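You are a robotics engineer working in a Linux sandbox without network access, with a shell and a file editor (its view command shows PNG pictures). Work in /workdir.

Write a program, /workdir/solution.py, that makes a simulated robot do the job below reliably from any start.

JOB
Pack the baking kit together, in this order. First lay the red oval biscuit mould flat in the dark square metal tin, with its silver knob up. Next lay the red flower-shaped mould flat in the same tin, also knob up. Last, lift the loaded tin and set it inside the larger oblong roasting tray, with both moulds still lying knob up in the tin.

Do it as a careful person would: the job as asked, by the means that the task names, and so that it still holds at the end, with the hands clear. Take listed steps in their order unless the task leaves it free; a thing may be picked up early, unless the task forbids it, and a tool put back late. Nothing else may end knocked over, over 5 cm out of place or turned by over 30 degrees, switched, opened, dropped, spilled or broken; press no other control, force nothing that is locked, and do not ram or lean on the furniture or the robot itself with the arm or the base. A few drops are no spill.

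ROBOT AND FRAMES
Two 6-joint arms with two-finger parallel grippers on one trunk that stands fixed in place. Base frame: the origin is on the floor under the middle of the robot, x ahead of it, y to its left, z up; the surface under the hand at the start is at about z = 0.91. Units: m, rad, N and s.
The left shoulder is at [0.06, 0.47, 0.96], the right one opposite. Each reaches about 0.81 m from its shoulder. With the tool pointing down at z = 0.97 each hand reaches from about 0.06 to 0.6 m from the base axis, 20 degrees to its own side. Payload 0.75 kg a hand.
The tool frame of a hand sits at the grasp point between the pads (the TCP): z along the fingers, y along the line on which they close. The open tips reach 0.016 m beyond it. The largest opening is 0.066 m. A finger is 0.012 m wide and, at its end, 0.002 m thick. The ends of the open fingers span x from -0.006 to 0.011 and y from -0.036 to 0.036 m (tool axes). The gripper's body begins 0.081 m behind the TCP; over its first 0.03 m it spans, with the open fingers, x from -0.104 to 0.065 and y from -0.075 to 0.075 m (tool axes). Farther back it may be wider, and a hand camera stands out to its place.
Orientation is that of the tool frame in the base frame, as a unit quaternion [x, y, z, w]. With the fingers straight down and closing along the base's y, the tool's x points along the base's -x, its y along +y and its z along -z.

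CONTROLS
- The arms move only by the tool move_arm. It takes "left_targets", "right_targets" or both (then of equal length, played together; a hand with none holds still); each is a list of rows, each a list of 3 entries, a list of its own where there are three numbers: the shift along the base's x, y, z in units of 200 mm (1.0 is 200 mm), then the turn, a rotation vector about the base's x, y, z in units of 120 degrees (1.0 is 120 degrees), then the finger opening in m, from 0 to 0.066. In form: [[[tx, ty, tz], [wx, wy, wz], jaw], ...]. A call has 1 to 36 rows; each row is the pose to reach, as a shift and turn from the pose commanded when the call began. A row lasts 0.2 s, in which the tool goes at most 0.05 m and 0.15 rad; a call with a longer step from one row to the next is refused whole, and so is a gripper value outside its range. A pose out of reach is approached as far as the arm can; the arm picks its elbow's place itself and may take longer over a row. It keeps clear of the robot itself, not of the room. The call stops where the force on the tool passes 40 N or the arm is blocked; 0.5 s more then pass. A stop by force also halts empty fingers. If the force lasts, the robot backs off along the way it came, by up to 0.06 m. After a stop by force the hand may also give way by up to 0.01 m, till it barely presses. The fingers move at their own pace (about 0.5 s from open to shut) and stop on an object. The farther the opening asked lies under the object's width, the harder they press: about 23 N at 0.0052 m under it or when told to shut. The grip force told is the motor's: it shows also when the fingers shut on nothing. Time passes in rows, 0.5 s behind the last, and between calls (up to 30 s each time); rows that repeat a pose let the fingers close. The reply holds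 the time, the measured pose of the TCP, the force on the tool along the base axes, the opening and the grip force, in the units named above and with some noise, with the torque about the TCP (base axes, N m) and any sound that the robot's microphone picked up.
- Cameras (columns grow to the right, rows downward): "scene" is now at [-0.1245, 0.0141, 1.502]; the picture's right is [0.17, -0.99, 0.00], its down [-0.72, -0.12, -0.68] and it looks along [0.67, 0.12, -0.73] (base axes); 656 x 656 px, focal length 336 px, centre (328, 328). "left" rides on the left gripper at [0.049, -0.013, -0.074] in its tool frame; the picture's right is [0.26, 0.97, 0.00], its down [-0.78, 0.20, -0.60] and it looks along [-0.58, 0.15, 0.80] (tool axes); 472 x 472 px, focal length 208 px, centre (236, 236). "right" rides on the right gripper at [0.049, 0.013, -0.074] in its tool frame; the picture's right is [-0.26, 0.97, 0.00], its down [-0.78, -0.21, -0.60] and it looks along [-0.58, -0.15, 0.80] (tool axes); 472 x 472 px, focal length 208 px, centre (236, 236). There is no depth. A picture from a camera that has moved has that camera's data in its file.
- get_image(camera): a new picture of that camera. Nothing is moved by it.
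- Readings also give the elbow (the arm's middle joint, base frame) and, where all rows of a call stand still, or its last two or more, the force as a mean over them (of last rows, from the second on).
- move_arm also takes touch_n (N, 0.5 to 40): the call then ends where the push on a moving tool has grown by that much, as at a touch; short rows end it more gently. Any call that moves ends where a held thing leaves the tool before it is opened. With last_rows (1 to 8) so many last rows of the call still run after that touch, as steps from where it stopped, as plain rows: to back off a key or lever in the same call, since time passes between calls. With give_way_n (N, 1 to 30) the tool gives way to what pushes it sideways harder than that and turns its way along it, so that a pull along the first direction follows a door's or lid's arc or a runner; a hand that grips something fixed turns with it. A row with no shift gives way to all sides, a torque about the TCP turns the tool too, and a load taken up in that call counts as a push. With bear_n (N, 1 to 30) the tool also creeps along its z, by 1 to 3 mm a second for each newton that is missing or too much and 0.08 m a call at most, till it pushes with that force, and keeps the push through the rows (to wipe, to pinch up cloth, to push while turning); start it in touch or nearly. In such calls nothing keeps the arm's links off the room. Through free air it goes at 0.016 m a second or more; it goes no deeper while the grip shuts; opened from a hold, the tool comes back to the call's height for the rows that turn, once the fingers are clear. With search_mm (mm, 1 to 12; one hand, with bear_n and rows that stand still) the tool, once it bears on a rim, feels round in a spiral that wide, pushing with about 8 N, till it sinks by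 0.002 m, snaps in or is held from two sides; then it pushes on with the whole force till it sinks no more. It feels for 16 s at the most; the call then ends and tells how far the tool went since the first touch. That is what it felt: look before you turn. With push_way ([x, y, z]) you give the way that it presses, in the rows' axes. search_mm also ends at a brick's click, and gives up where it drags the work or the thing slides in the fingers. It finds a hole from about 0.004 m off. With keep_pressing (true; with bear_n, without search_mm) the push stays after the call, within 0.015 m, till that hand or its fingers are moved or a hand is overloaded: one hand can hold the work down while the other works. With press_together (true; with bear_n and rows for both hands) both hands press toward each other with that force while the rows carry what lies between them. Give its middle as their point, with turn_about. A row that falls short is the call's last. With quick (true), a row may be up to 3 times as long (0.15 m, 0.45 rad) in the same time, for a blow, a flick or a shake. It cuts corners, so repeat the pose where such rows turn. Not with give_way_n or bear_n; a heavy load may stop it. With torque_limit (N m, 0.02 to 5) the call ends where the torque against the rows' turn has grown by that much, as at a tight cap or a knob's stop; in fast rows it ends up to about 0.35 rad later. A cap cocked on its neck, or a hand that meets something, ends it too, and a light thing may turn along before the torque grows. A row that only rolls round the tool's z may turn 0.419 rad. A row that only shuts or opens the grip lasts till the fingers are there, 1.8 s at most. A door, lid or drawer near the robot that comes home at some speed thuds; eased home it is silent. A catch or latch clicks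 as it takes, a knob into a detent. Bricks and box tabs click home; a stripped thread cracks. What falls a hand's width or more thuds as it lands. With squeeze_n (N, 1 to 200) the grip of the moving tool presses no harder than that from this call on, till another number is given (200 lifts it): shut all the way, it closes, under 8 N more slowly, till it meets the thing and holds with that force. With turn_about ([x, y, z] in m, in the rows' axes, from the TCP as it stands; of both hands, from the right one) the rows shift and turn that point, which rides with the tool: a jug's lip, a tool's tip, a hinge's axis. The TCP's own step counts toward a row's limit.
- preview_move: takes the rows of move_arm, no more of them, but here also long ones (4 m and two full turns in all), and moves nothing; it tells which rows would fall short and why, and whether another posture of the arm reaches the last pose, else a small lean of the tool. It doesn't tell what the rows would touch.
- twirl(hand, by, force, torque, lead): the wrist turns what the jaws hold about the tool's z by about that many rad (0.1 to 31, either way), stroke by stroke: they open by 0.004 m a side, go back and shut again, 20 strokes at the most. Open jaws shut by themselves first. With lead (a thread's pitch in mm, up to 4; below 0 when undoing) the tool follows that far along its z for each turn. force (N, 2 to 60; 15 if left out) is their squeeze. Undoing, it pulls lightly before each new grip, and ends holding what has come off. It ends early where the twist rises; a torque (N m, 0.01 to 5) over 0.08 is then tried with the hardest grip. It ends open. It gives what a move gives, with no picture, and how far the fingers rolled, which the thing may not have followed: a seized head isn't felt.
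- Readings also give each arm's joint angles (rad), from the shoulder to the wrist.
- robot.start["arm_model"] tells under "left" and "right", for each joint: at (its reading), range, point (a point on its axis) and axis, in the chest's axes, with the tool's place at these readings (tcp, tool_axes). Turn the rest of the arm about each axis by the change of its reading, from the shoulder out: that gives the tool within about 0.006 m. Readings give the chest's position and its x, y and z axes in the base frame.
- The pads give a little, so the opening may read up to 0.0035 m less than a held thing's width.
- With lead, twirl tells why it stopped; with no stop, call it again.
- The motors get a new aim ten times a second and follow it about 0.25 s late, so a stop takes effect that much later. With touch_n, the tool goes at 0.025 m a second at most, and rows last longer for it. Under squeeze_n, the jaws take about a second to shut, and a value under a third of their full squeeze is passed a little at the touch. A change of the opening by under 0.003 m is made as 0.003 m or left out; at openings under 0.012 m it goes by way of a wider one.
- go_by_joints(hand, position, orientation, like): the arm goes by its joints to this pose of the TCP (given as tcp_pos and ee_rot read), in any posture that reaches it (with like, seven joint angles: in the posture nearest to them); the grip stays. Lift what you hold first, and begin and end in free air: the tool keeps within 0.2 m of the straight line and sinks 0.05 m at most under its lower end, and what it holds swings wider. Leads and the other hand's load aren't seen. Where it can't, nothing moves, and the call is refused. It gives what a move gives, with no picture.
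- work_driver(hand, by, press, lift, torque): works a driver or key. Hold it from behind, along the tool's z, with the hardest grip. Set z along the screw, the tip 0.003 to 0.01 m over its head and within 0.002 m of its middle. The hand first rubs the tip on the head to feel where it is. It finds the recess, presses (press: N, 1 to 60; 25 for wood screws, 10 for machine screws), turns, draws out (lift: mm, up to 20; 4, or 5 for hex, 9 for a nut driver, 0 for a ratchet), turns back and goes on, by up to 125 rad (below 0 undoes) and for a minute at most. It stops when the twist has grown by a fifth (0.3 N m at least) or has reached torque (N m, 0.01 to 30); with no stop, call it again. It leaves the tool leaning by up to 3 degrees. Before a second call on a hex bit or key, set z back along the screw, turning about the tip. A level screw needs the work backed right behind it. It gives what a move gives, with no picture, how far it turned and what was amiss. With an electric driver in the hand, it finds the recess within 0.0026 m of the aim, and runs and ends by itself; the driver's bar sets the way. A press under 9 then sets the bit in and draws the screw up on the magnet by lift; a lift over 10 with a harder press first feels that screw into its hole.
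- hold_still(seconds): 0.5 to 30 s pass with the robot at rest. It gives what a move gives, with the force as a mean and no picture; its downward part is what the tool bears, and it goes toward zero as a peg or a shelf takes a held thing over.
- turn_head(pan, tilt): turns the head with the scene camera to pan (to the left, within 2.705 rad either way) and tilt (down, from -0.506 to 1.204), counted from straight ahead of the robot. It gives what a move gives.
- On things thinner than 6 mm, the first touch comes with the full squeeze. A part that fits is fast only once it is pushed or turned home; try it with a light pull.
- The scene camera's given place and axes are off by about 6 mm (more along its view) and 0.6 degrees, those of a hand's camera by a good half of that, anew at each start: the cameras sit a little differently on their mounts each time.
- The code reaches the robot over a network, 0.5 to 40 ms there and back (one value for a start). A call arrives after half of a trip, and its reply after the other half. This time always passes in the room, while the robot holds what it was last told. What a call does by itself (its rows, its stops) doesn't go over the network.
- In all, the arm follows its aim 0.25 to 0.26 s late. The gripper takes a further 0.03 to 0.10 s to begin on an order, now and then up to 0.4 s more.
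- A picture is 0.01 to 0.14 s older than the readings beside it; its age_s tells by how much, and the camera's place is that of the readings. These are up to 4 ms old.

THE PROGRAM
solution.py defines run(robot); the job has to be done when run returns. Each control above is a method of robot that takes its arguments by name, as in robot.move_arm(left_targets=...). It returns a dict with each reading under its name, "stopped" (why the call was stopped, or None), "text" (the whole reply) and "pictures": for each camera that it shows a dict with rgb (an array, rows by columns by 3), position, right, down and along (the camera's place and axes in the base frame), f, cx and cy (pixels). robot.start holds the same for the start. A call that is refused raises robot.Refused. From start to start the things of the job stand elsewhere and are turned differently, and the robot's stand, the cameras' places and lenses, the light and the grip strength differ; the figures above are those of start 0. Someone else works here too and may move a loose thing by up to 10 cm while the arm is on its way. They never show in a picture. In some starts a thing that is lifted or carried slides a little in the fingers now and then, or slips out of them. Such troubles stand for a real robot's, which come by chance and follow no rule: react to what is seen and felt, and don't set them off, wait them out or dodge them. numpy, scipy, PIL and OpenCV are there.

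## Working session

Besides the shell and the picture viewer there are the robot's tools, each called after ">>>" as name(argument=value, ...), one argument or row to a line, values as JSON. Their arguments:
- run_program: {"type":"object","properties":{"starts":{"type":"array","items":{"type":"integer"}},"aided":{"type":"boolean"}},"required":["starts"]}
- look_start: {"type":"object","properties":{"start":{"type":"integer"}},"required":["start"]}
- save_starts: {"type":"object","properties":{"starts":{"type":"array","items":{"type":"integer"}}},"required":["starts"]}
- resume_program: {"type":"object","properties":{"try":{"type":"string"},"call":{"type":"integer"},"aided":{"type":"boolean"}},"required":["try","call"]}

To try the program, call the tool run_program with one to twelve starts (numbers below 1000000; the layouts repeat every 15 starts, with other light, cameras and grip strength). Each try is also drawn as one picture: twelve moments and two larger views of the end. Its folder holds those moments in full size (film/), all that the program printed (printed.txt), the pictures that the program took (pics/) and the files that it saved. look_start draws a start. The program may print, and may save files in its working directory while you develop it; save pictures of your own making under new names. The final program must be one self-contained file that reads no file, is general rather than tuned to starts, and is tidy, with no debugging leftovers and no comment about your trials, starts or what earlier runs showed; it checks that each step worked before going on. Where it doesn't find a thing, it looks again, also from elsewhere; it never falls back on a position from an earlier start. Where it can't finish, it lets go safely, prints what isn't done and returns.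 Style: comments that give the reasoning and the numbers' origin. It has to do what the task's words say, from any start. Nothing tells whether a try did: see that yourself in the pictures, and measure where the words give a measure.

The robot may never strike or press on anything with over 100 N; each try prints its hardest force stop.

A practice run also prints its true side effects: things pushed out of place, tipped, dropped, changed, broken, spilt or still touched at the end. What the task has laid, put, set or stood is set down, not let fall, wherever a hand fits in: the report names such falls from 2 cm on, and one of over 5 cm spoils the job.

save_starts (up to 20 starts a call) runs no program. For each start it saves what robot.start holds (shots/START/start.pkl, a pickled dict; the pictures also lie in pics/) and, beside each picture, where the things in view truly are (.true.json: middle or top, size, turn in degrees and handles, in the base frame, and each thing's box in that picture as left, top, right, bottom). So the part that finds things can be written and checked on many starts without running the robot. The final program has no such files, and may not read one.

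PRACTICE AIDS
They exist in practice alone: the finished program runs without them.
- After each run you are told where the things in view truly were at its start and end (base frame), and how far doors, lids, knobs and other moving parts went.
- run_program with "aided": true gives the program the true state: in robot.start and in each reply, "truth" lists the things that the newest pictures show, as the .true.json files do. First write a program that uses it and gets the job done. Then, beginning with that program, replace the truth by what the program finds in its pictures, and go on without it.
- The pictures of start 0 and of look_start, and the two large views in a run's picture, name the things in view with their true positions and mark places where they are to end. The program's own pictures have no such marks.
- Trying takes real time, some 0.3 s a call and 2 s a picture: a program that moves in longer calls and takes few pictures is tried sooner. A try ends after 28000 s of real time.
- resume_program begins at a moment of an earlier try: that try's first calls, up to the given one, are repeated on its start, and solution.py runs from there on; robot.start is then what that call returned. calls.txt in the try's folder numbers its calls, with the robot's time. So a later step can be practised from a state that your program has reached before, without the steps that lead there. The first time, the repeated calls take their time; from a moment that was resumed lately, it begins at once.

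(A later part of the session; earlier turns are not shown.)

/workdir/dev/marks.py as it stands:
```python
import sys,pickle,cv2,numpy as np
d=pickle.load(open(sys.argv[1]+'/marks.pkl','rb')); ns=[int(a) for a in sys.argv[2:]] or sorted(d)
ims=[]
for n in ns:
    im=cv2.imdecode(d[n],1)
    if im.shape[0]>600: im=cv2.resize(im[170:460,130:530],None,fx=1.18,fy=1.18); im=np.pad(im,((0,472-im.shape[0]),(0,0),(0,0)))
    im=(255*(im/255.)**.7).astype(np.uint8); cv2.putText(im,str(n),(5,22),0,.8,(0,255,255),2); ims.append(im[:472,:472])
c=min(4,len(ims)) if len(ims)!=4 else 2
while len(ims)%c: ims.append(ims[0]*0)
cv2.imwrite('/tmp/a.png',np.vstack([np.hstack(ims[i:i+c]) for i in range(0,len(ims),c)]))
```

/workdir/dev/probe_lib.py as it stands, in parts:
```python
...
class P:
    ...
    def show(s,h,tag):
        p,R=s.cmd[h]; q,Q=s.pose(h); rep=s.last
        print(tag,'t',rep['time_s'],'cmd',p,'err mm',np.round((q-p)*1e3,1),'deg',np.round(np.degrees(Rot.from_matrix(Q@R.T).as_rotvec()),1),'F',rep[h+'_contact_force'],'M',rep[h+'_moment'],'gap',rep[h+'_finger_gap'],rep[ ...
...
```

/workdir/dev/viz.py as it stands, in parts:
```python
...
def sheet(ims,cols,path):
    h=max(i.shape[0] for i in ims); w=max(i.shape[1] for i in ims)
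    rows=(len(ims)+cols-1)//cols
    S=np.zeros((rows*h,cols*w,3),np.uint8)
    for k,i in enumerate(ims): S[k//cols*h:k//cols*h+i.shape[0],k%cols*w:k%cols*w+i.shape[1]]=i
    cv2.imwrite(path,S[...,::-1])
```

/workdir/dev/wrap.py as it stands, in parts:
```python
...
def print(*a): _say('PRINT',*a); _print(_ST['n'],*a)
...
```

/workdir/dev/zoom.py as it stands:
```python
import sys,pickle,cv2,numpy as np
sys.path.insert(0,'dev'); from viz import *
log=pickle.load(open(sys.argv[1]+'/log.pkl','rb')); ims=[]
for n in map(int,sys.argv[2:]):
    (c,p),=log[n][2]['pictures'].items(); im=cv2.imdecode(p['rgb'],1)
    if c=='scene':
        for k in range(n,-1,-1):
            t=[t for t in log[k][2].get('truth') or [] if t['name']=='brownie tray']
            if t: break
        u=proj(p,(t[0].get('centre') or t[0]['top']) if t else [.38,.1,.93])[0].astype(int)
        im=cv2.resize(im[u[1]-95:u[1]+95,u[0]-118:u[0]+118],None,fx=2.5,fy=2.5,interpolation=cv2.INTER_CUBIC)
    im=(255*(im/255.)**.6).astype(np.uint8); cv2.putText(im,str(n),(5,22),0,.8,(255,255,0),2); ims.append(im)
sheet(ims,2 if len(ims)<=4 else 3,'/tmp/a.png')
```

```bash
cd /workdir; cat > dev/show.sh <<'E'
#!/bin/bash
# show.sh run from to
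awk -v a=$2 -v b=$3 '/^[0-9]+ /{n=$1} n>=a && n<=b' /workdir/runs/$1/debug.txt | sed 's/pack_mould/pm/; s/pack_tin/pt/; s/move_exactly/mx/; s/look_down_on/ldo/; s/^    / /' | cut -c1-${4:-175}
E
chmod +x dev/show.sh; dev/show.sh 006_start3 64 70; echo; dev/show.sh 006_start13 23 66 | grep -v "fit tray"; echo; dev/show.sh 006_start13 72 77;  echo; dev/show.sh 006_start0 119 121; for a in "006_start3 70" "006_start13 32" "006_start13 77" "006_start0 121"; do python dev/marks.py runs/$a; cp /tmp/a.png "/tmp/m_${a// /_}.png"; done; python - <<'E'
import cv2,glob,sys,os
sys.path.insert(0,'dev'); from viz import *
fs=sorted(glob.glob('/tmp/m_*.png')); sheet([cv2.imread(f)[...,::-1] for f in fs],2,'/tmp/a.png'); [os.remove(f) for f in fs]
E
```

```text
65 PIC scene survey/overview
 fit tray 0.89 [0.75 0.99 0.85 0.98] at [443 74 904] yaw 8 tilt 1.1 moved [4 -1 -6] [0.3 -1.0 -0.7] err [5 -7 -6] yaw -0.7
 fit tray 0.55 [ 0.85  0.79 -0.06  0.81] at [378 65 905] yaw 8 tilt 0.7 moved [7 1 -5] [0.0 -0.7 1.6] err [-60 -16 -5] yaw -1.4
 fit tray 0.89 [0.76 0.99 0.83 0.99] at [448 75 898] yaw 8 tilt 1.6 moved [-37 -8 -12] [0.3 -1.5 -0.7] err [10 -6 -12] yaw -0.7
 fit tray 0.47 [-0.06  0.61  0.73  0.51] at [330 -147 916] yaw 90 tilt 0.7 moved [-4 5 6] [-0.2 -0.7 -0.4] err [-108 -228 6] yaw -9.4
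 fit tray 0.89 [0.76 0.99 0.85 0.98] at [442 74 904] yaw 8 tilt 1.0 moved [5 1 -6] [0.3 -1.0 -0.2] err [4 -7 -6] yaw -0.8
 fit tin 0.98 [0.96 0.98 0.99 0.99] at [371 -216 910] yaw 88 tilt 0.4 moved [0 0 0] [-0.1 0.3 1.3] err [-2 -3 0] yaw 0.3
 fit tin 0.99 [0.99 0.98 0.99 1.  ] at [369 -215 912] yaw 88 tilt 0.5 moved [-3 -35 2] [-0.1 0.5 1.2] err [-4 -2 2] yaw 0.2
 fit tin 0.44 [0.9  0.03 0.3  0.48] at [668 98 911] yaw 6 tilt 0.4 moved [-2 6 1] [0.2 -0.3 -0.1] err [295 311 1] yaw 7.9
 fit tin 0.47 [ 0.84  0.7   0.36 -0.07] at [663 131 912] yaw 9 tilt 0.7 moved [-5 3 2] [0.4 -0.6 0.0] err [290 344 2] yaw 11.0
 fit tin 0.98 [0.96 0.98 0.99 0.99] at [371 -216 909] yaw 88 tilt 0.3 moved [0 -1 -1] [-0.1 0.3 0.2] err [-2 -3 -1] yaw 0.5
 mould o1.11 f2.44 up 1 at [414 -179 913] tilt 0.6 oval err [1 -7 -1]
 mould o2.28 f1.12 up 1 at [352 -254 908] tilt 0.7 flow err [3 -8 -6]
66 t92 r pt/grip_tin/ldo/hover 18 by [9 321 -43] [-1.6 1.5 88.3] at [269 -272 1087] gap 44.3 F [-8 -8 -8] 
67 PIC right pt/grip_tin/ldo/look
 fit tin 0.80 [0.91 0.46 0.99 0.96] at [377 -202 919] yaw 88 tilt 2.2 moved [7 13 9] [1.4 -1.7 0.0] err [4 11 9] yaw 0.2
68 t95 r pt/grip_tin 7 by [3 63 -86] [31.4 -8.9 1.5] at [272 -206 998] gap 30.2 F [8 7 4] 
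69 t96 r pt/grip_tin/mx 2 by [0 -2 -13] [0.4 -0.3 -0.1] at [271 -208 986] gap 30.2 F [8 8 4] 
70 PIC right pt/grip_tin/look
 fit tin 0.24 [0.89 0.18  nan 0.05] at [376 -208 915] yaw 88 tilt 0.1 moved [4 -1 0] [-0.1 0.1 -0.2] err [3 5 5] yaw -0.0
PRINT Setback: the tin isn't where it was.

23 t34 l pm/mx 2 by [0 1 6] [-0.2 -0.3 0.0] at [568 19 981] gap 14.0 F [ -2   1 -10] 
24 t35 l pm/mx 2 by [1 0 5] [-0.5 -0.6 0.1] at [569 19 990] gap 14.0 F [ 27 -21   4] 
25 t38 l pm 12 by [-176 -134 5] [-4.5 -2.8 -19.2] at [394 -111 999] gap 14.0 F [ 0  2 -6] 
26 PIC left pm/look
 fit tin 0.75 [0.89  nan 0.65  nan] at [427 -153 900] yaw 7 tilt 1.7 moved [-9 -2 -10] [-0.2 1.7 -1.7] err [-3 6 -10] yaw -1.2
27 t40 l pm/mx 5 by [-7 -4 -48] [-0.1 1.7 -0.4] at [388 -115 978] gap 14.0 F [ 6 -7  6] 
28 t41 l pm/mx 3 by [-1 0 -27] [2.3 1.5 -0.0] at [386 -115 954] gap 14.0 F [ 5 -4  7] 
29 t42 l pm 4 by [1 0 -20] [0.5 0.4 -0.1] at [387 -116 940] gap 14.0 F [0 1 9] 
30 t44 l pm/set_jaw 4 by [0 0 0] [0.0 0.0 0.0] at [386 -117 936] gap 43.9 F [ 3 -3  7] 
31 t46 l pm/rise 6 by [0 0 84] [0.0 0.0 0.0] at [386 -116 980] gap 43.9 F [ -2   1 -10] 
32 PIC left pm/look
 mould o1.46 f2.03 up 1 at [388 -123 902] tilt 1.1 oval err [-2 -2 -12]
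PRINT Setback: the oval mould isn't where it was.
33 t47 l survey/park/rise 3 by [0 0 39] [0.0 0.0 0.0] at [386 -118 1026] gap 43.9 F [-4  6 -9] 
34 t52 l survey/park 25 by [-126 708 94] [34.6 35.9 74.6] at [259 590 1153] gap 43.9 F [ -8  -6 -13] 
36 PIC scene survey/overview
 fit tin 0.94 [0.91 0.95 0.9  1.  ] at [426 -158 910] yaw 9 tilt 0.2 moved [0 0 0] [0.2 0.0 -0.4] err [-4 1 0] yaw 0.6
 fit tin 0.51 [ 0.82 -0.03  0.67  0.43] at [421 -123 911] yaw 7 tilt 0.2 moved [0 -16 1] [-0.2 0.2 1.3] err [-9 36 1] yaw -0.7
 fit tin 0.91 [0.91 0.85 0.9  0.99] at [432 -159 905] yaw 8 tilt 0.5 moved [-34 -4 -5] [-0.1 -0.5 -0.5] err [2 0 -5] yaw 0.5
 fit tin 0.33 [ 0.93  0.45 -0.15  0.21] at [682 206 907] yaw -0 tilt 0.1 moved [0 -2 -3] [0.1 0.1 -0.0] err [252 365 -3] yaw -8.0
 fit tin 0.94 [0.91 0.95 0.9  1.  ] at [427 -158 910] yaw 9 tilt 0.1 moved [0 0 0] [0.1 0.0 -0.0] err [-3 1 0] yaw 0.5
 mould o2.06 f1.46 up 1 at [594 -252 909] tilt 0.5 flow err [2 0 -1]
 mould o0.86 f2.16 up 1 at [392 -123 911] tilt 0.3 oval err [2 -2 -3]
37 t58 r pm/ldo/hover/measure_mount 2 by [0 0 0] [-1.0 0.5 0.0] at [258 -591 1123] gap 65.9 F [-4  2 -4] 
38 PIC right pm/ldo/hover/measure_mount
39 t61 r pm/ldo/hover 15 by [130 401 -33] [-0.2 -0.2 40.3] at [390 -192 1087] gap 65.9 F [-13 -10 -10] 
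40 PIC right pm/ldo/look
 fit tin 0.97 [0.9 1.  1.  1. ] at [421 -140 912] yaw 5 tilt 5.2 moved [-6 18 2] [4.6 2.4 -3.8] err [-9 19 2] yaw -3.2
41 t64 r pm 7 by [-20 45 -72] [27.2 -19.7 3.9] at [370 -146 1005] gap 43.9 F [12 10  1] 
42 PIC right pm/look
 mould o0.36 f2.00 up 1 at [392 -123 920] tilt 0.2 oval err [2 -2 6]
43 t65 r pm 2 by [20 21 1] [1.2 -0.7 -0.1] at [387 -128 1014] gap 43.9 F [-8 -9 -2] 
44 t66 r pm/mx 4 by [3 3 -37] [-0.9 0.7 0.0] at [391 -122 982] gap 43.9 F [ 0 -3  4] 
45 t67 r pm/mx 2 by [-1 -3 -4] [-0.6 0.4 -0.2] at [391 -123 979] gap 43.9 F [1 0 6] 
46 PIC right pm/look
 mould o0.37 f1.96 up 1 at [391 -123 919] tilt 0.6 oval err [1 -2 5]
47 t68 r pm/mx 3 by [-1 -3 -25] [0.2 0.5 0.2] at [388 -126 955] gap 43.9 F [0 1 6] 
48 t70 r pm/grip/set_jaw 4 by [0 0 0] [0.0 0.0 0.0] at [389 -125 955] gap 14.0 F [-4 -2  2] 
49 t71 r pm/mx 4 by [0 0 52] [0.0 0.0 0.0] at [388 -128 986] gap 14.0 F [ 1  1 -8] 
50 t72 r pm/mx 2 by [1 2 20] [2.0 -2.1 -0.4] at [390 -126 1006] gap 14.0 F [ 2  1 -6] 
51 t73 r pm 2 by [-7 2 -9] [-0.1 -0.3 1.0] at [386 -122 1002] gap 14.0 F [12 10  1] 
52 PIC right pm/look
 fit tin 0.49 [0.54 0.45  nan  nan] at [427 -152 911] yaw 9 tilt 0.2 moved [1 0 2] [0.1 -0.2 -0.1] err [-3 7 1] yaw 0.5
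53 t74 r pm/mx 4 by [-2 -1 -40] [-0.2 0.3 0.5] at [381 -125 978] gap 14.0 F [1 1 6] 
54 t75 r pm/mx 2 by [2 1 -15] [-1.5 1.5 -0.0] at [381 -124 959] gap 14.0 F [-9 -8  0] 
55 t76 r pm/mx 2 by [3 1 4] [0.2 -0.4 -0.4] at [383 -122 961] gap 14.0 F [-10  -8  -1] 
56 t77 r pm 3 by [1 -1 -15] [-0.0 -0.1 -0.3] at [387 -121 955] gap 14.0 F [-1  1  8] 
57 t79 r pm/set_jaw 4 by [0 0 0] [0.0 0.0 0.0] at [387 -123 952] gap 44.3 F [ 0 -2  5] 
58 t80 r pm/rise 5 by [0 0 68] [0.0 0.0 0.0] at [388 -122 1000] gap 44.3 F [ 2  0 -9] 
59 PIC right pm/look
 mould o0.40 f1.97 up 1 at [387 -115 919] tilt 0.1 oval err [1 0 5]
60 t82 r survey/park/rise 2 by [0 0 20] [0.0 0.0 0.0] at [388 -122 1020] gap 44.3 F [ 2  1 -8] 
61 t85 r survey/park 17 by [-128 -468 100] [-12.0 28.3 -45.4] at [258 -588 1141] gap 44.3 F [ -5   6 -10] 
62 t86 l survey/park 2 by [0 -2 -35] [-0.5 2.7 1.1] at [259 591 1121] gap 43.9 F [ 5  4 10] 
64 PIC scene survey/overview
 fit tin 0.92 [0.91 0.97 0.84 1.  ] at [427 -158 910] yaw 8 tilt 0.1 moved [0 1 0] [0.1 0.1 1.9] err [-3 1 0] yaw -0.1
 fit tin 0.91 [0.91 0.92 0.85 1.  ] at [432 -159 905] yaw 8 tilt 0.5 moved [-34 -4 -5] [-0.0 -0.5 -0.7] err [2 0 -5] yaw 0.3
 fit tin 0.93 [0.9  0.99 0.86 0.99] at [425 -157 912] yaw 9 tilt 0.5 moved [3 -40 2] [0.5 0.1 -3.0] err [-5 2 2] yaw 1.0
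 fit tin 0.93 [0.85 0.92 0.95 0.99] at [427 -158 910] yaw 10 tilt 0.7 moved [-1 -4 0] [0.7 -0.3 -7.9] err [-3 1 0] yaw 2.1
 fit tin 0.92 [0.91 0.97 0.85 1.  ] at [427 -158 910] yaw 8 tilt 0.2 moved [0 0 0] [0.2 0.0 -0.3] err [-3 1 0] yaw 0.3
 mould o2.13 f1.55 up 1 at [594 -252 909] tilt 0.5 flow err [2 0 -1]
 mould o0.77 f2.05 up 1 at [388 -116 911] tilt 0.3 oval err [2 -1 -3]
65 t94 r pm/ldo/hover 15 by [131 399 -51] [-1.2 2.2 40.3] at [390 -192 1087] gap 44.3 F [-14 -10 -11] 
66 PIC right pm/ldo/look
 fit tin 0.96 [0.88 0.99 1.   1.  ] at [426 -152 911] yaw 8 tilt 1.1 moved [-1 6 1] [1.1 0.0 -1.9] err [-4 7 1] yaw 0.2
 mould o0.64 f1.96 up 1 at [380 -111 916] tilt 2.1 oval err [-6 4 2]

72 t100 r pm/mx 3 by [-3 1 -26] [-0.3 0.0 0.2] at [592 -260 949] gap 44.3 F [2 0 6] 
73 t102 r pm/grip/set_jaw 4 by [0 0 0] [0.0 0.0 0.0] at [592 -260 948] gap 14.4 F [-3 -1  5] 
74 t103 r pm/mx 4 by [0 0 52] [0.0 0.0 0.0] at [593 -261 975] gap 14.4 F [ 0  0 -8] 
75 t104 r pm/mx 2 by [0 0 26] [0.7 -2.4 0.0] at [593 -259 998] gap 14.4 F [ 0  2 -8] 
76 t106 r pm 8 by [-136 80 0] [0.7 -1.4 14.7] at [459 -178 1011] gap 14.4 F [15  8  2] 
77 PIC right pm/look
 fit tin 0.33 [  nan  0.73   nan -0.03] at [424 -154 908] yaw 10 tilt 0.3 moved [-1 0 -2] [-0.3 0.2 -0.1] err [-6 5 -2] yaw 2.0
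PRINT Setback: the tin isn't where it was.

119 PIC left survey/inspect_load/ldo/look
 fit tray 0.96 [1.   0.96 0.99 0.84] at [394 280 913] yaw 36 tilt 2.2 moved [23 -5 3] [0.8 -2.0 -2.5] err [14 3 3] yaw -2.7
120 t159 l survey/inspect_load/hover 2 by [5 -4 0] [0.2 -0.9 -2.8] at [329 308 1094] gap 19.8 F [-8  8 -6] 
121 PIC left survey/inspect_load/look
 mould o0.39 f1.87 up 1 at [390 327 921] tilt 2.4 oval err [8 3 3]
 mould o0.39 f1.87 up 1 at [390 327 921] tilt 2.4 oval err [8 3 3]
PRINT Setback: the flower mould isn't where it was.
```

View /tmp/a.png

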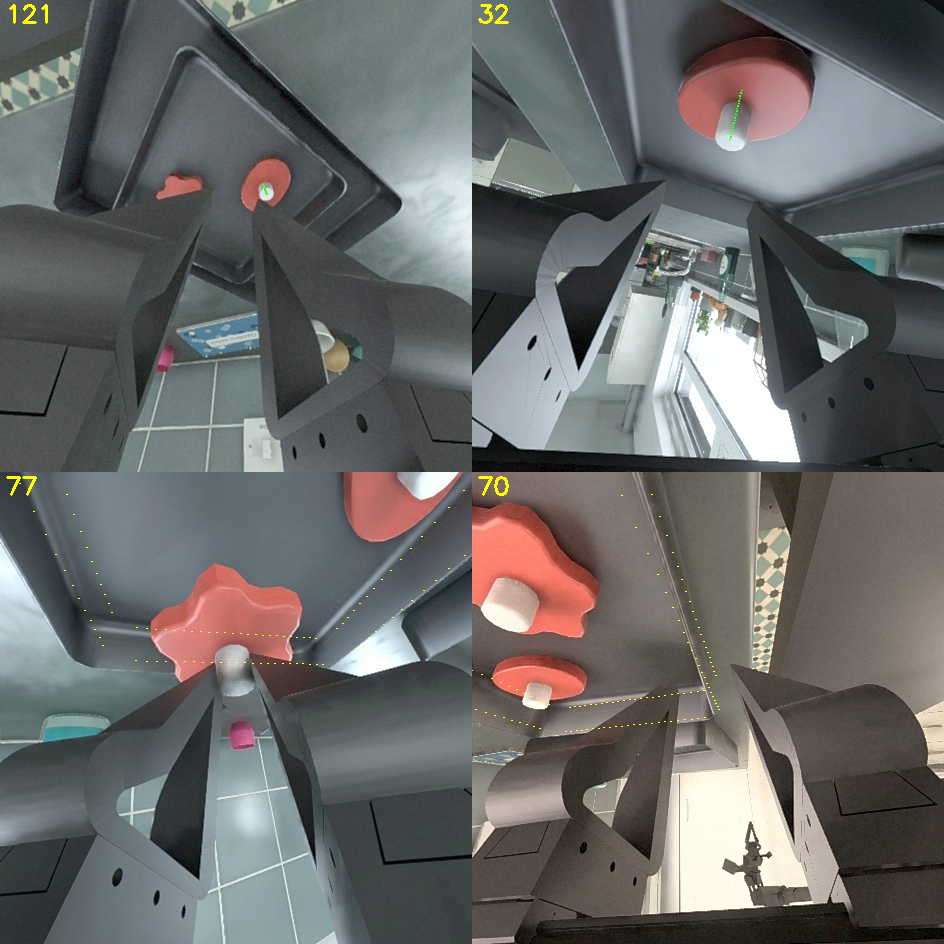

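```bash
cd /workdir; dev/show.sh 006_start0 66 114 165 | grep -v "_extra\|PIC scene"; echo; dev/show.sh 006_start2 69 108 150| grep "fit tin\|carry/mx"
```

```text
66 t97 r pt/carry/mx 5 by [0 0 72] [0.0 -0.0 -0.0] at [273 -168 991] gap 4.0 F [  2   1 -11] 
67 t98 r pt/carry/mx 2 by [1 -1 20] [2.1 -1.8 0.0] at [274 -168 1012] gap 4.0 F [  1   1 -11] 
 fit tin 0.95 [0.97 0.92 0.99  nan] at [357 -147 976] yaw 8 tilt 4.6 moved [0 -1 -6] [-0.4 4.5 0.7] err [-17 7 1] yaw -0.0
 fit tray 0.97 [0.97 0.98 0.93 0.99] at [371 285 910] yaw 39 tilt 0.1 moved [0 -1 0] [0.1 -0.1 -0.1] err [-9 8 0] yaw -0.3
70 t100 r pt/carry/mx 2 by [-3 0 1] [0.5 -4.6 -0.0] at [272 -167 1018] gap 4.0 F [ 9 13  2] 
71 t101 r pt/carry/mx 2 by [0 -2 -6] [-0.3 0.2 -0.2] at [270 -169 1015] gap 4.0 F [ 8 12 -1] 
 fit tin 0.94 [0.81 0.98 1.    nan] at [358 -147 985] yaw 8 tilt 0.3 moved [0 0 0] [-0.1 0.1 0.1] err [-13 7 -2] yaw -0.6
 fit tray 0.97 [0.97 0.98 0.94 0.99] at [371 285 910] yaw 39 tilt 0.1 moved [0 0 0] [0.1 -0.1 -0.1] err [-9 8 0] yaw -0.3
74 t104 r pt/carry/mx 12 by [-44 176 -2] [-0.3 0.1 21.6] at [228 2 1013] gap 4.0 F [ -5 -19  -9] 
75 t105 r pt/carry/mx 2 by [-1 5 -1] [-0.9 0.3 0.6] at [226 8 1012] gap 4.0 F [ -6 -19 -10] 
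 fit tin 0.84 [0.91 0.69 0.99  nan] at [306 60 983] yaw 30 tilt 0.2 moved [6 -2 2] [0.1 -0.1 -0.4] err [-7 1 0] yaw 0.1
 fit tray 0.97 [0.98 0.99 0.93 1.  ] at [371 285 910] yaw 39 tilt 0.1 moved [0 -1 0] [0.1 -0.1 0.0] err [-9 8 0] yaw -0.2
78 t106 l pt/grip_tin/ldo/hover/measure_mount 2 by [0 0 0] [1.4 -0.1 -0.1] at [260 593 1125] gap 66.1 F [7 5 8] 
79 PIC left pt/grip_tin/ldo/hover/measure_mount
80 t108 l pt/grip_tin/ldo/hover/measure_mount 6 by [0 0 0] [0.6 -0.3 28.9] at [261 593 1124] gap 66.1 F [9 7 9] 
81 PIC left pt/grip_tin/ldo/hover/measure_mount
82 t112 l pt/grip_tin/ldo/hover 18 by [100 -432 38] [-0.7 -0.2 -88.4] at [360 161 1165] gap 66.1 F [-15  16 -16] 
83 PIC left pt/grip_tin/ldo/look
 fit tin 0.93 [0.98 0.92 0.79 0.97] at [337 58 968] yaw 32 tilt 4.8 moved [30 -3 -14] [1.7 -4.3 2.4] err [24 -2 -16] yaw 1.4
84 t114 l pt/grip_tin 5 by [45 -60 -104] [-5.3 -1.9 2.1] at [405 103 1061] gap 30.1 F [ 2 -1  6] 
85 t115 l pt/grip_tin/mx 2 by [1 -1 -15] [-0.3 0.3 0.3] at [406 100 1044] gap 30.1 F [ 3 -3  6] 
86 PIC left pt/grip_tin/look
 fit tin 0.97 [0.97  nan  nan  nan] at [315 54 975] yaw 28 tilt 0.2 moved [-3 0 1] [-0.1 0.0 -1.6] err [2 -6 -9] yaw -2.5
87 t117 l pt/grip_tin/mx 5 by [-2 0 -41] [-0.2 -0.0 -1.3] at [403 98 991] gap 30.2 F [ 12 -14   6] 
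88 t118 l pt/grip_tin/mx 2 by [1 1 11] [-0.6 -1.2 -0.3] at [403 99 994] gap 30.1 F [ 14 -14   2] 
89 t118 l pt/grip_tin/mx 2 by [1 1 8] [-0.5 -0.7 -0.0] at [404 100 998] gap 30.1 F [ 2 -2 -8] 
90 t120 l pt/grip_tin/mx 2 by [0 0 4] [-0.4 -0.2 0.1] at [404 100 1002] gap 30.1 F [ 5 -6 -6] 
91 t121 l pt/grip_tin/grip/set_jaw 4 by [0 0 0] [0.0 0.0 0.0] at [404 100 1004] gap 4.1 F [  9 -11   0] 
92 t122 l pt 2 by [0 0 15] [0.0 0.0 0.0] at [404 100 1017] gap 6.1 F [ -6   4 -13] 
93 t123 r pt/set_jaw 4 by [0 0 0] [0.0 0.0 0.0] at [227 10 1012] gap 30.2 F [-2 -6 -3] 
94 t125 r pt 5 by [0 0 65] [0.0 0.0 0.0] at [227 11 1082] gap 30.2 F [ -7 -19 -11] 
95 t130 r pt/park 24 by [33 -601 38] [0.7 15.0 -119.2] at [260 -588 1124] gap 30.2 F [ -7   5 -10] 
96 t131 l pt/carry/mx 2 by [0 0 -7] [0.0 0.6 -0.0] at [406 100 1020] gap 4.0 F [ 11 -11   2] 
97 t132 l pt/carry/mx 2 by [0 1 -7] [0.4 0.4 0.1] at [406 101 1017] gap 3.8 F [ 8 -8  3] 
 fit tin 0.81 [0.32 0.59 0.99 0.97] at [315 64 989] yaw 32 tilt 2.5 moved [5 4 -7] [2.8 0.1 1.6] err [-2 4 -7] yaw 0.4
 fit tray 0.96 [ nan 0.98 0.92 1.  ] at [371 285 909] yaw 39 tilt 0.0 moved [0 -1 -1] [0.0 -0.0 0.1] err [-9 8 -1] yaw -0.2
100 t136 l pt/carry/mx 15 by [44 224 -13] [-2.5 -0.1 6.4] at [450 326 999] gap 3.8 F [17 -6 -1] 
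101 t137 l pt/carry/mx 2 by [-1 -1 5] [0.2 -1.3 0.2] at [450 327 1004] gap 3.8 F [18 -4  0] 
 fit tin 0.90 [0.94 1.   0.74 0.99] at [363 274 983] yaw 40 tilt 2.4 moved [4 -5 1] [-2.2 -1.1 1.6] err [-7 7 -1] yaw 0.4
 fit tray 0.82 [ nan 0.99 0.69 0.98] at [371 284 909] yaw 39 tilt 0.0 moved [0 -1 -1] [0.0 -0.0 -0.0] err [-9 7 -1] yaw -0.3
104 t139 l pt/carry/mx 2 by [-2 0 0] [2.2 0.8 -1.6] at [446 327 1004] gap 3.8 F [  0   0 -11] 
 fit tin 0.89 [0.98 1.   0.72 0.99] at [359 276 981] yaw 39 tilt 1.6 moved [0 1 -2] [-0.6 -0.6 -0.1] err [-6 7 -2] yaw 0.3
 fit tray 0.82 [ nan 0.99 0.69 0.98] at [371 284 909] yaw 39 tilt 0.0 moved [0 -1 -1] [0.0 -0.0 -0.1] err [-9 7 -1] yaw -0.3
107 t141 l pt/carry/mx 6 by [3 0 -54] [1.2 1.1 -0.5] at [448 326 967] gap 3.8 F [1 1 3] 
108 t142 l pt/carry/mx 2 by [1 0 -16] [0.3 1.9 -0.1] at [448 325 949] gap 3.8 F [-5  1  0] 
 fit tin 0.66 [0.24 0.89 0.55 0.81] at [350 268 919] yaw 39 tilt 2.1 moved [-8 -8 -8] [1.5 -1.6 0.6] err [-17 0 -8] yaw -0.2
 fit tray 0.96 [0.85 0.98 0.93 0.99] at [371 285 909] yaw 39 tilt 0.1 moved [0 -1 -1] [0.1 0.0 -0.0] err [-9 8 -1] yaw -0.3
111 t144 l pt 6 by [14 11 -26] [-1.5 1.4 -0.0] at [460 331 936] gap 3.8 F [-13   2  16] 
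112 t145 l pt/set_jaw 4 by [0 0 0] [0.0 0.0 0.0] at [461 334 928] gap 19.4 F [-4  0 10] 
113 t147 l pt/rise 6 by [0 0 92] [0.0 0.0 0.0] at [462 334 998] gap 19.8 F [ 3 -1 -8] 
114 t148 l survey/park/rise 2 by [0 0 21] [0.0 0.0 0.0] at [463 334 1020] gap 19.8 F [ 3 -1 -7] 

69 t96 r pt/carry/mx 2 by [2 1 22] [0.6 -3.0 -0.6] at [459 -348 1007] gap 3.4 F [  2   0 -11] 
 fit tin 0.91 [0.99 0.86 0.95 0.74] at [395 -273 980] yaw 41 tilt 0.6 moved [2 -1 -2] [-0.4 -0.2 -0.3] err [5 5 -1] yaw 0.2
72 t101 r pt/carry/mx 16 by [-73 238 0] [0.5 0.4 18.8] at [387 -111 1021] gap 3.4 F [-13 -15 -10] 
73 t102 r pt/carry/mx 2 by [-1 0 -14] [-0.8 1.9 0.3] at [386 -110 1011] gap 3.4 F [2 2 4] 
 fit tin 0.90 [0.99 0.86 0.89 0.81] at [301 -67 984] yaw 60 tilt 1.3 moved [1 -9 -2] [-0.6 -0.6 0.4] err [1 3 0] yaw 1.4
 fit tin 0.91 [0.95 0.99 0.55 1.  ] at [308 -58 977] yaw 61 tilt 2.5 moved [7 9 -7] [1.5 -0.8 0.3] err [9 12 -4] yaw 1.6
 fit tin 0.74 [ nan 0.85 0.14  nan] at [302 -66 979] yaw 60 tilt 0.9 moved [-3 -3 0] [0.1 0.4 -0.6] err [3 4 0] yaw 0.8
95 t130 l pt/carry/mx 2 by [0 0 -5] [-0.2 1.1 0.0] at [211 -18 1019] gap 3.7 F [  4 -18   4] 
 fit tin 0.95 [ nan 1.   0.91 0.98] at [293 -66 988] yaw 60 tilt 3.1 moved [-4 1 -7] [1.4 3.4 -0.4] err [-1 4 2] yaw 0.9
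98 t135 l pt/carry/mx 19 by [180 231 -13] [-1.0 -2.9 -0.9] at [395 213 1006] gap 3.7 F [ 17 -14   1] 
 fit tin 0.36 [ nan 0.03 0.15 0.78] at [475 164 980] yaw 59 tilt 1.1 moved [0 2 1] [0.1 -0.7 0.1] err [-5 4 2] yaw 0.8
101 t137 l pt/carry/mx 6 by [-3 -1 -53] [0.1 -1.1 0.2] at [389 216 962] gap 3.7 F [11 -7  1] 
102 t138 l pt/carry/mx 2 by [2 -4 -9] [0.6 0.6 -0.2] at [389 213 958] gap 3.7 F [-5  5 -2] 
103 t139 l pt/carry/mx 2 by [2 -1 -5] [0.7 0.8 0.1] at [390 214 951] gap 3.7 F [-14  11  -8] 
 fit tin 0.75 [ nan 0.01 0.99 0.7 ] at [469 169 924] yaw 60 tilt 0.8 moved [-3 4 -2] [0.4 0.2 0.5] err [-7 7 0] yaw 0.5
```

```bash
cd /workdir; python dev/zoom.py runs/006_start0 102 103 110; cp /tmp/a.png /tmp/m1.png; python dev/zoom.py runs/006_start2 99 100 104 105; python - <<'E'
import cv2,numpy as np
a=cv2.imread('/tmp/m1.png'); b=cv2.imread('/tmp/a.png'); cv2.imwrite('/tmp/a.png',cv2.resize(np.hstack([a,b]),None,fx=.7,fy=.7,interpolation=cv2.INTER_AREA))
import pickle
log=pickle.load(open('runs/006_start13/log.pkl','rb')); im=cv2.imdecode(log[32][2]['pictures']['left']['rgb'],1); print(im[10:100:6,260].tolist())
E
```

```text
[[23, 16, 15], [27, 18, 18], [26, 17, 17], [27, 18, 19], [21, 13, 14], [15, 9, 10], [44, 14, 12], [47, 15, 13], [50, 16, 14], [91, 43, 40], [130, 60, 56], [127, 55, 51], [117, 50, 46], [113, 49, 44], [104, 43, 41]]
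```

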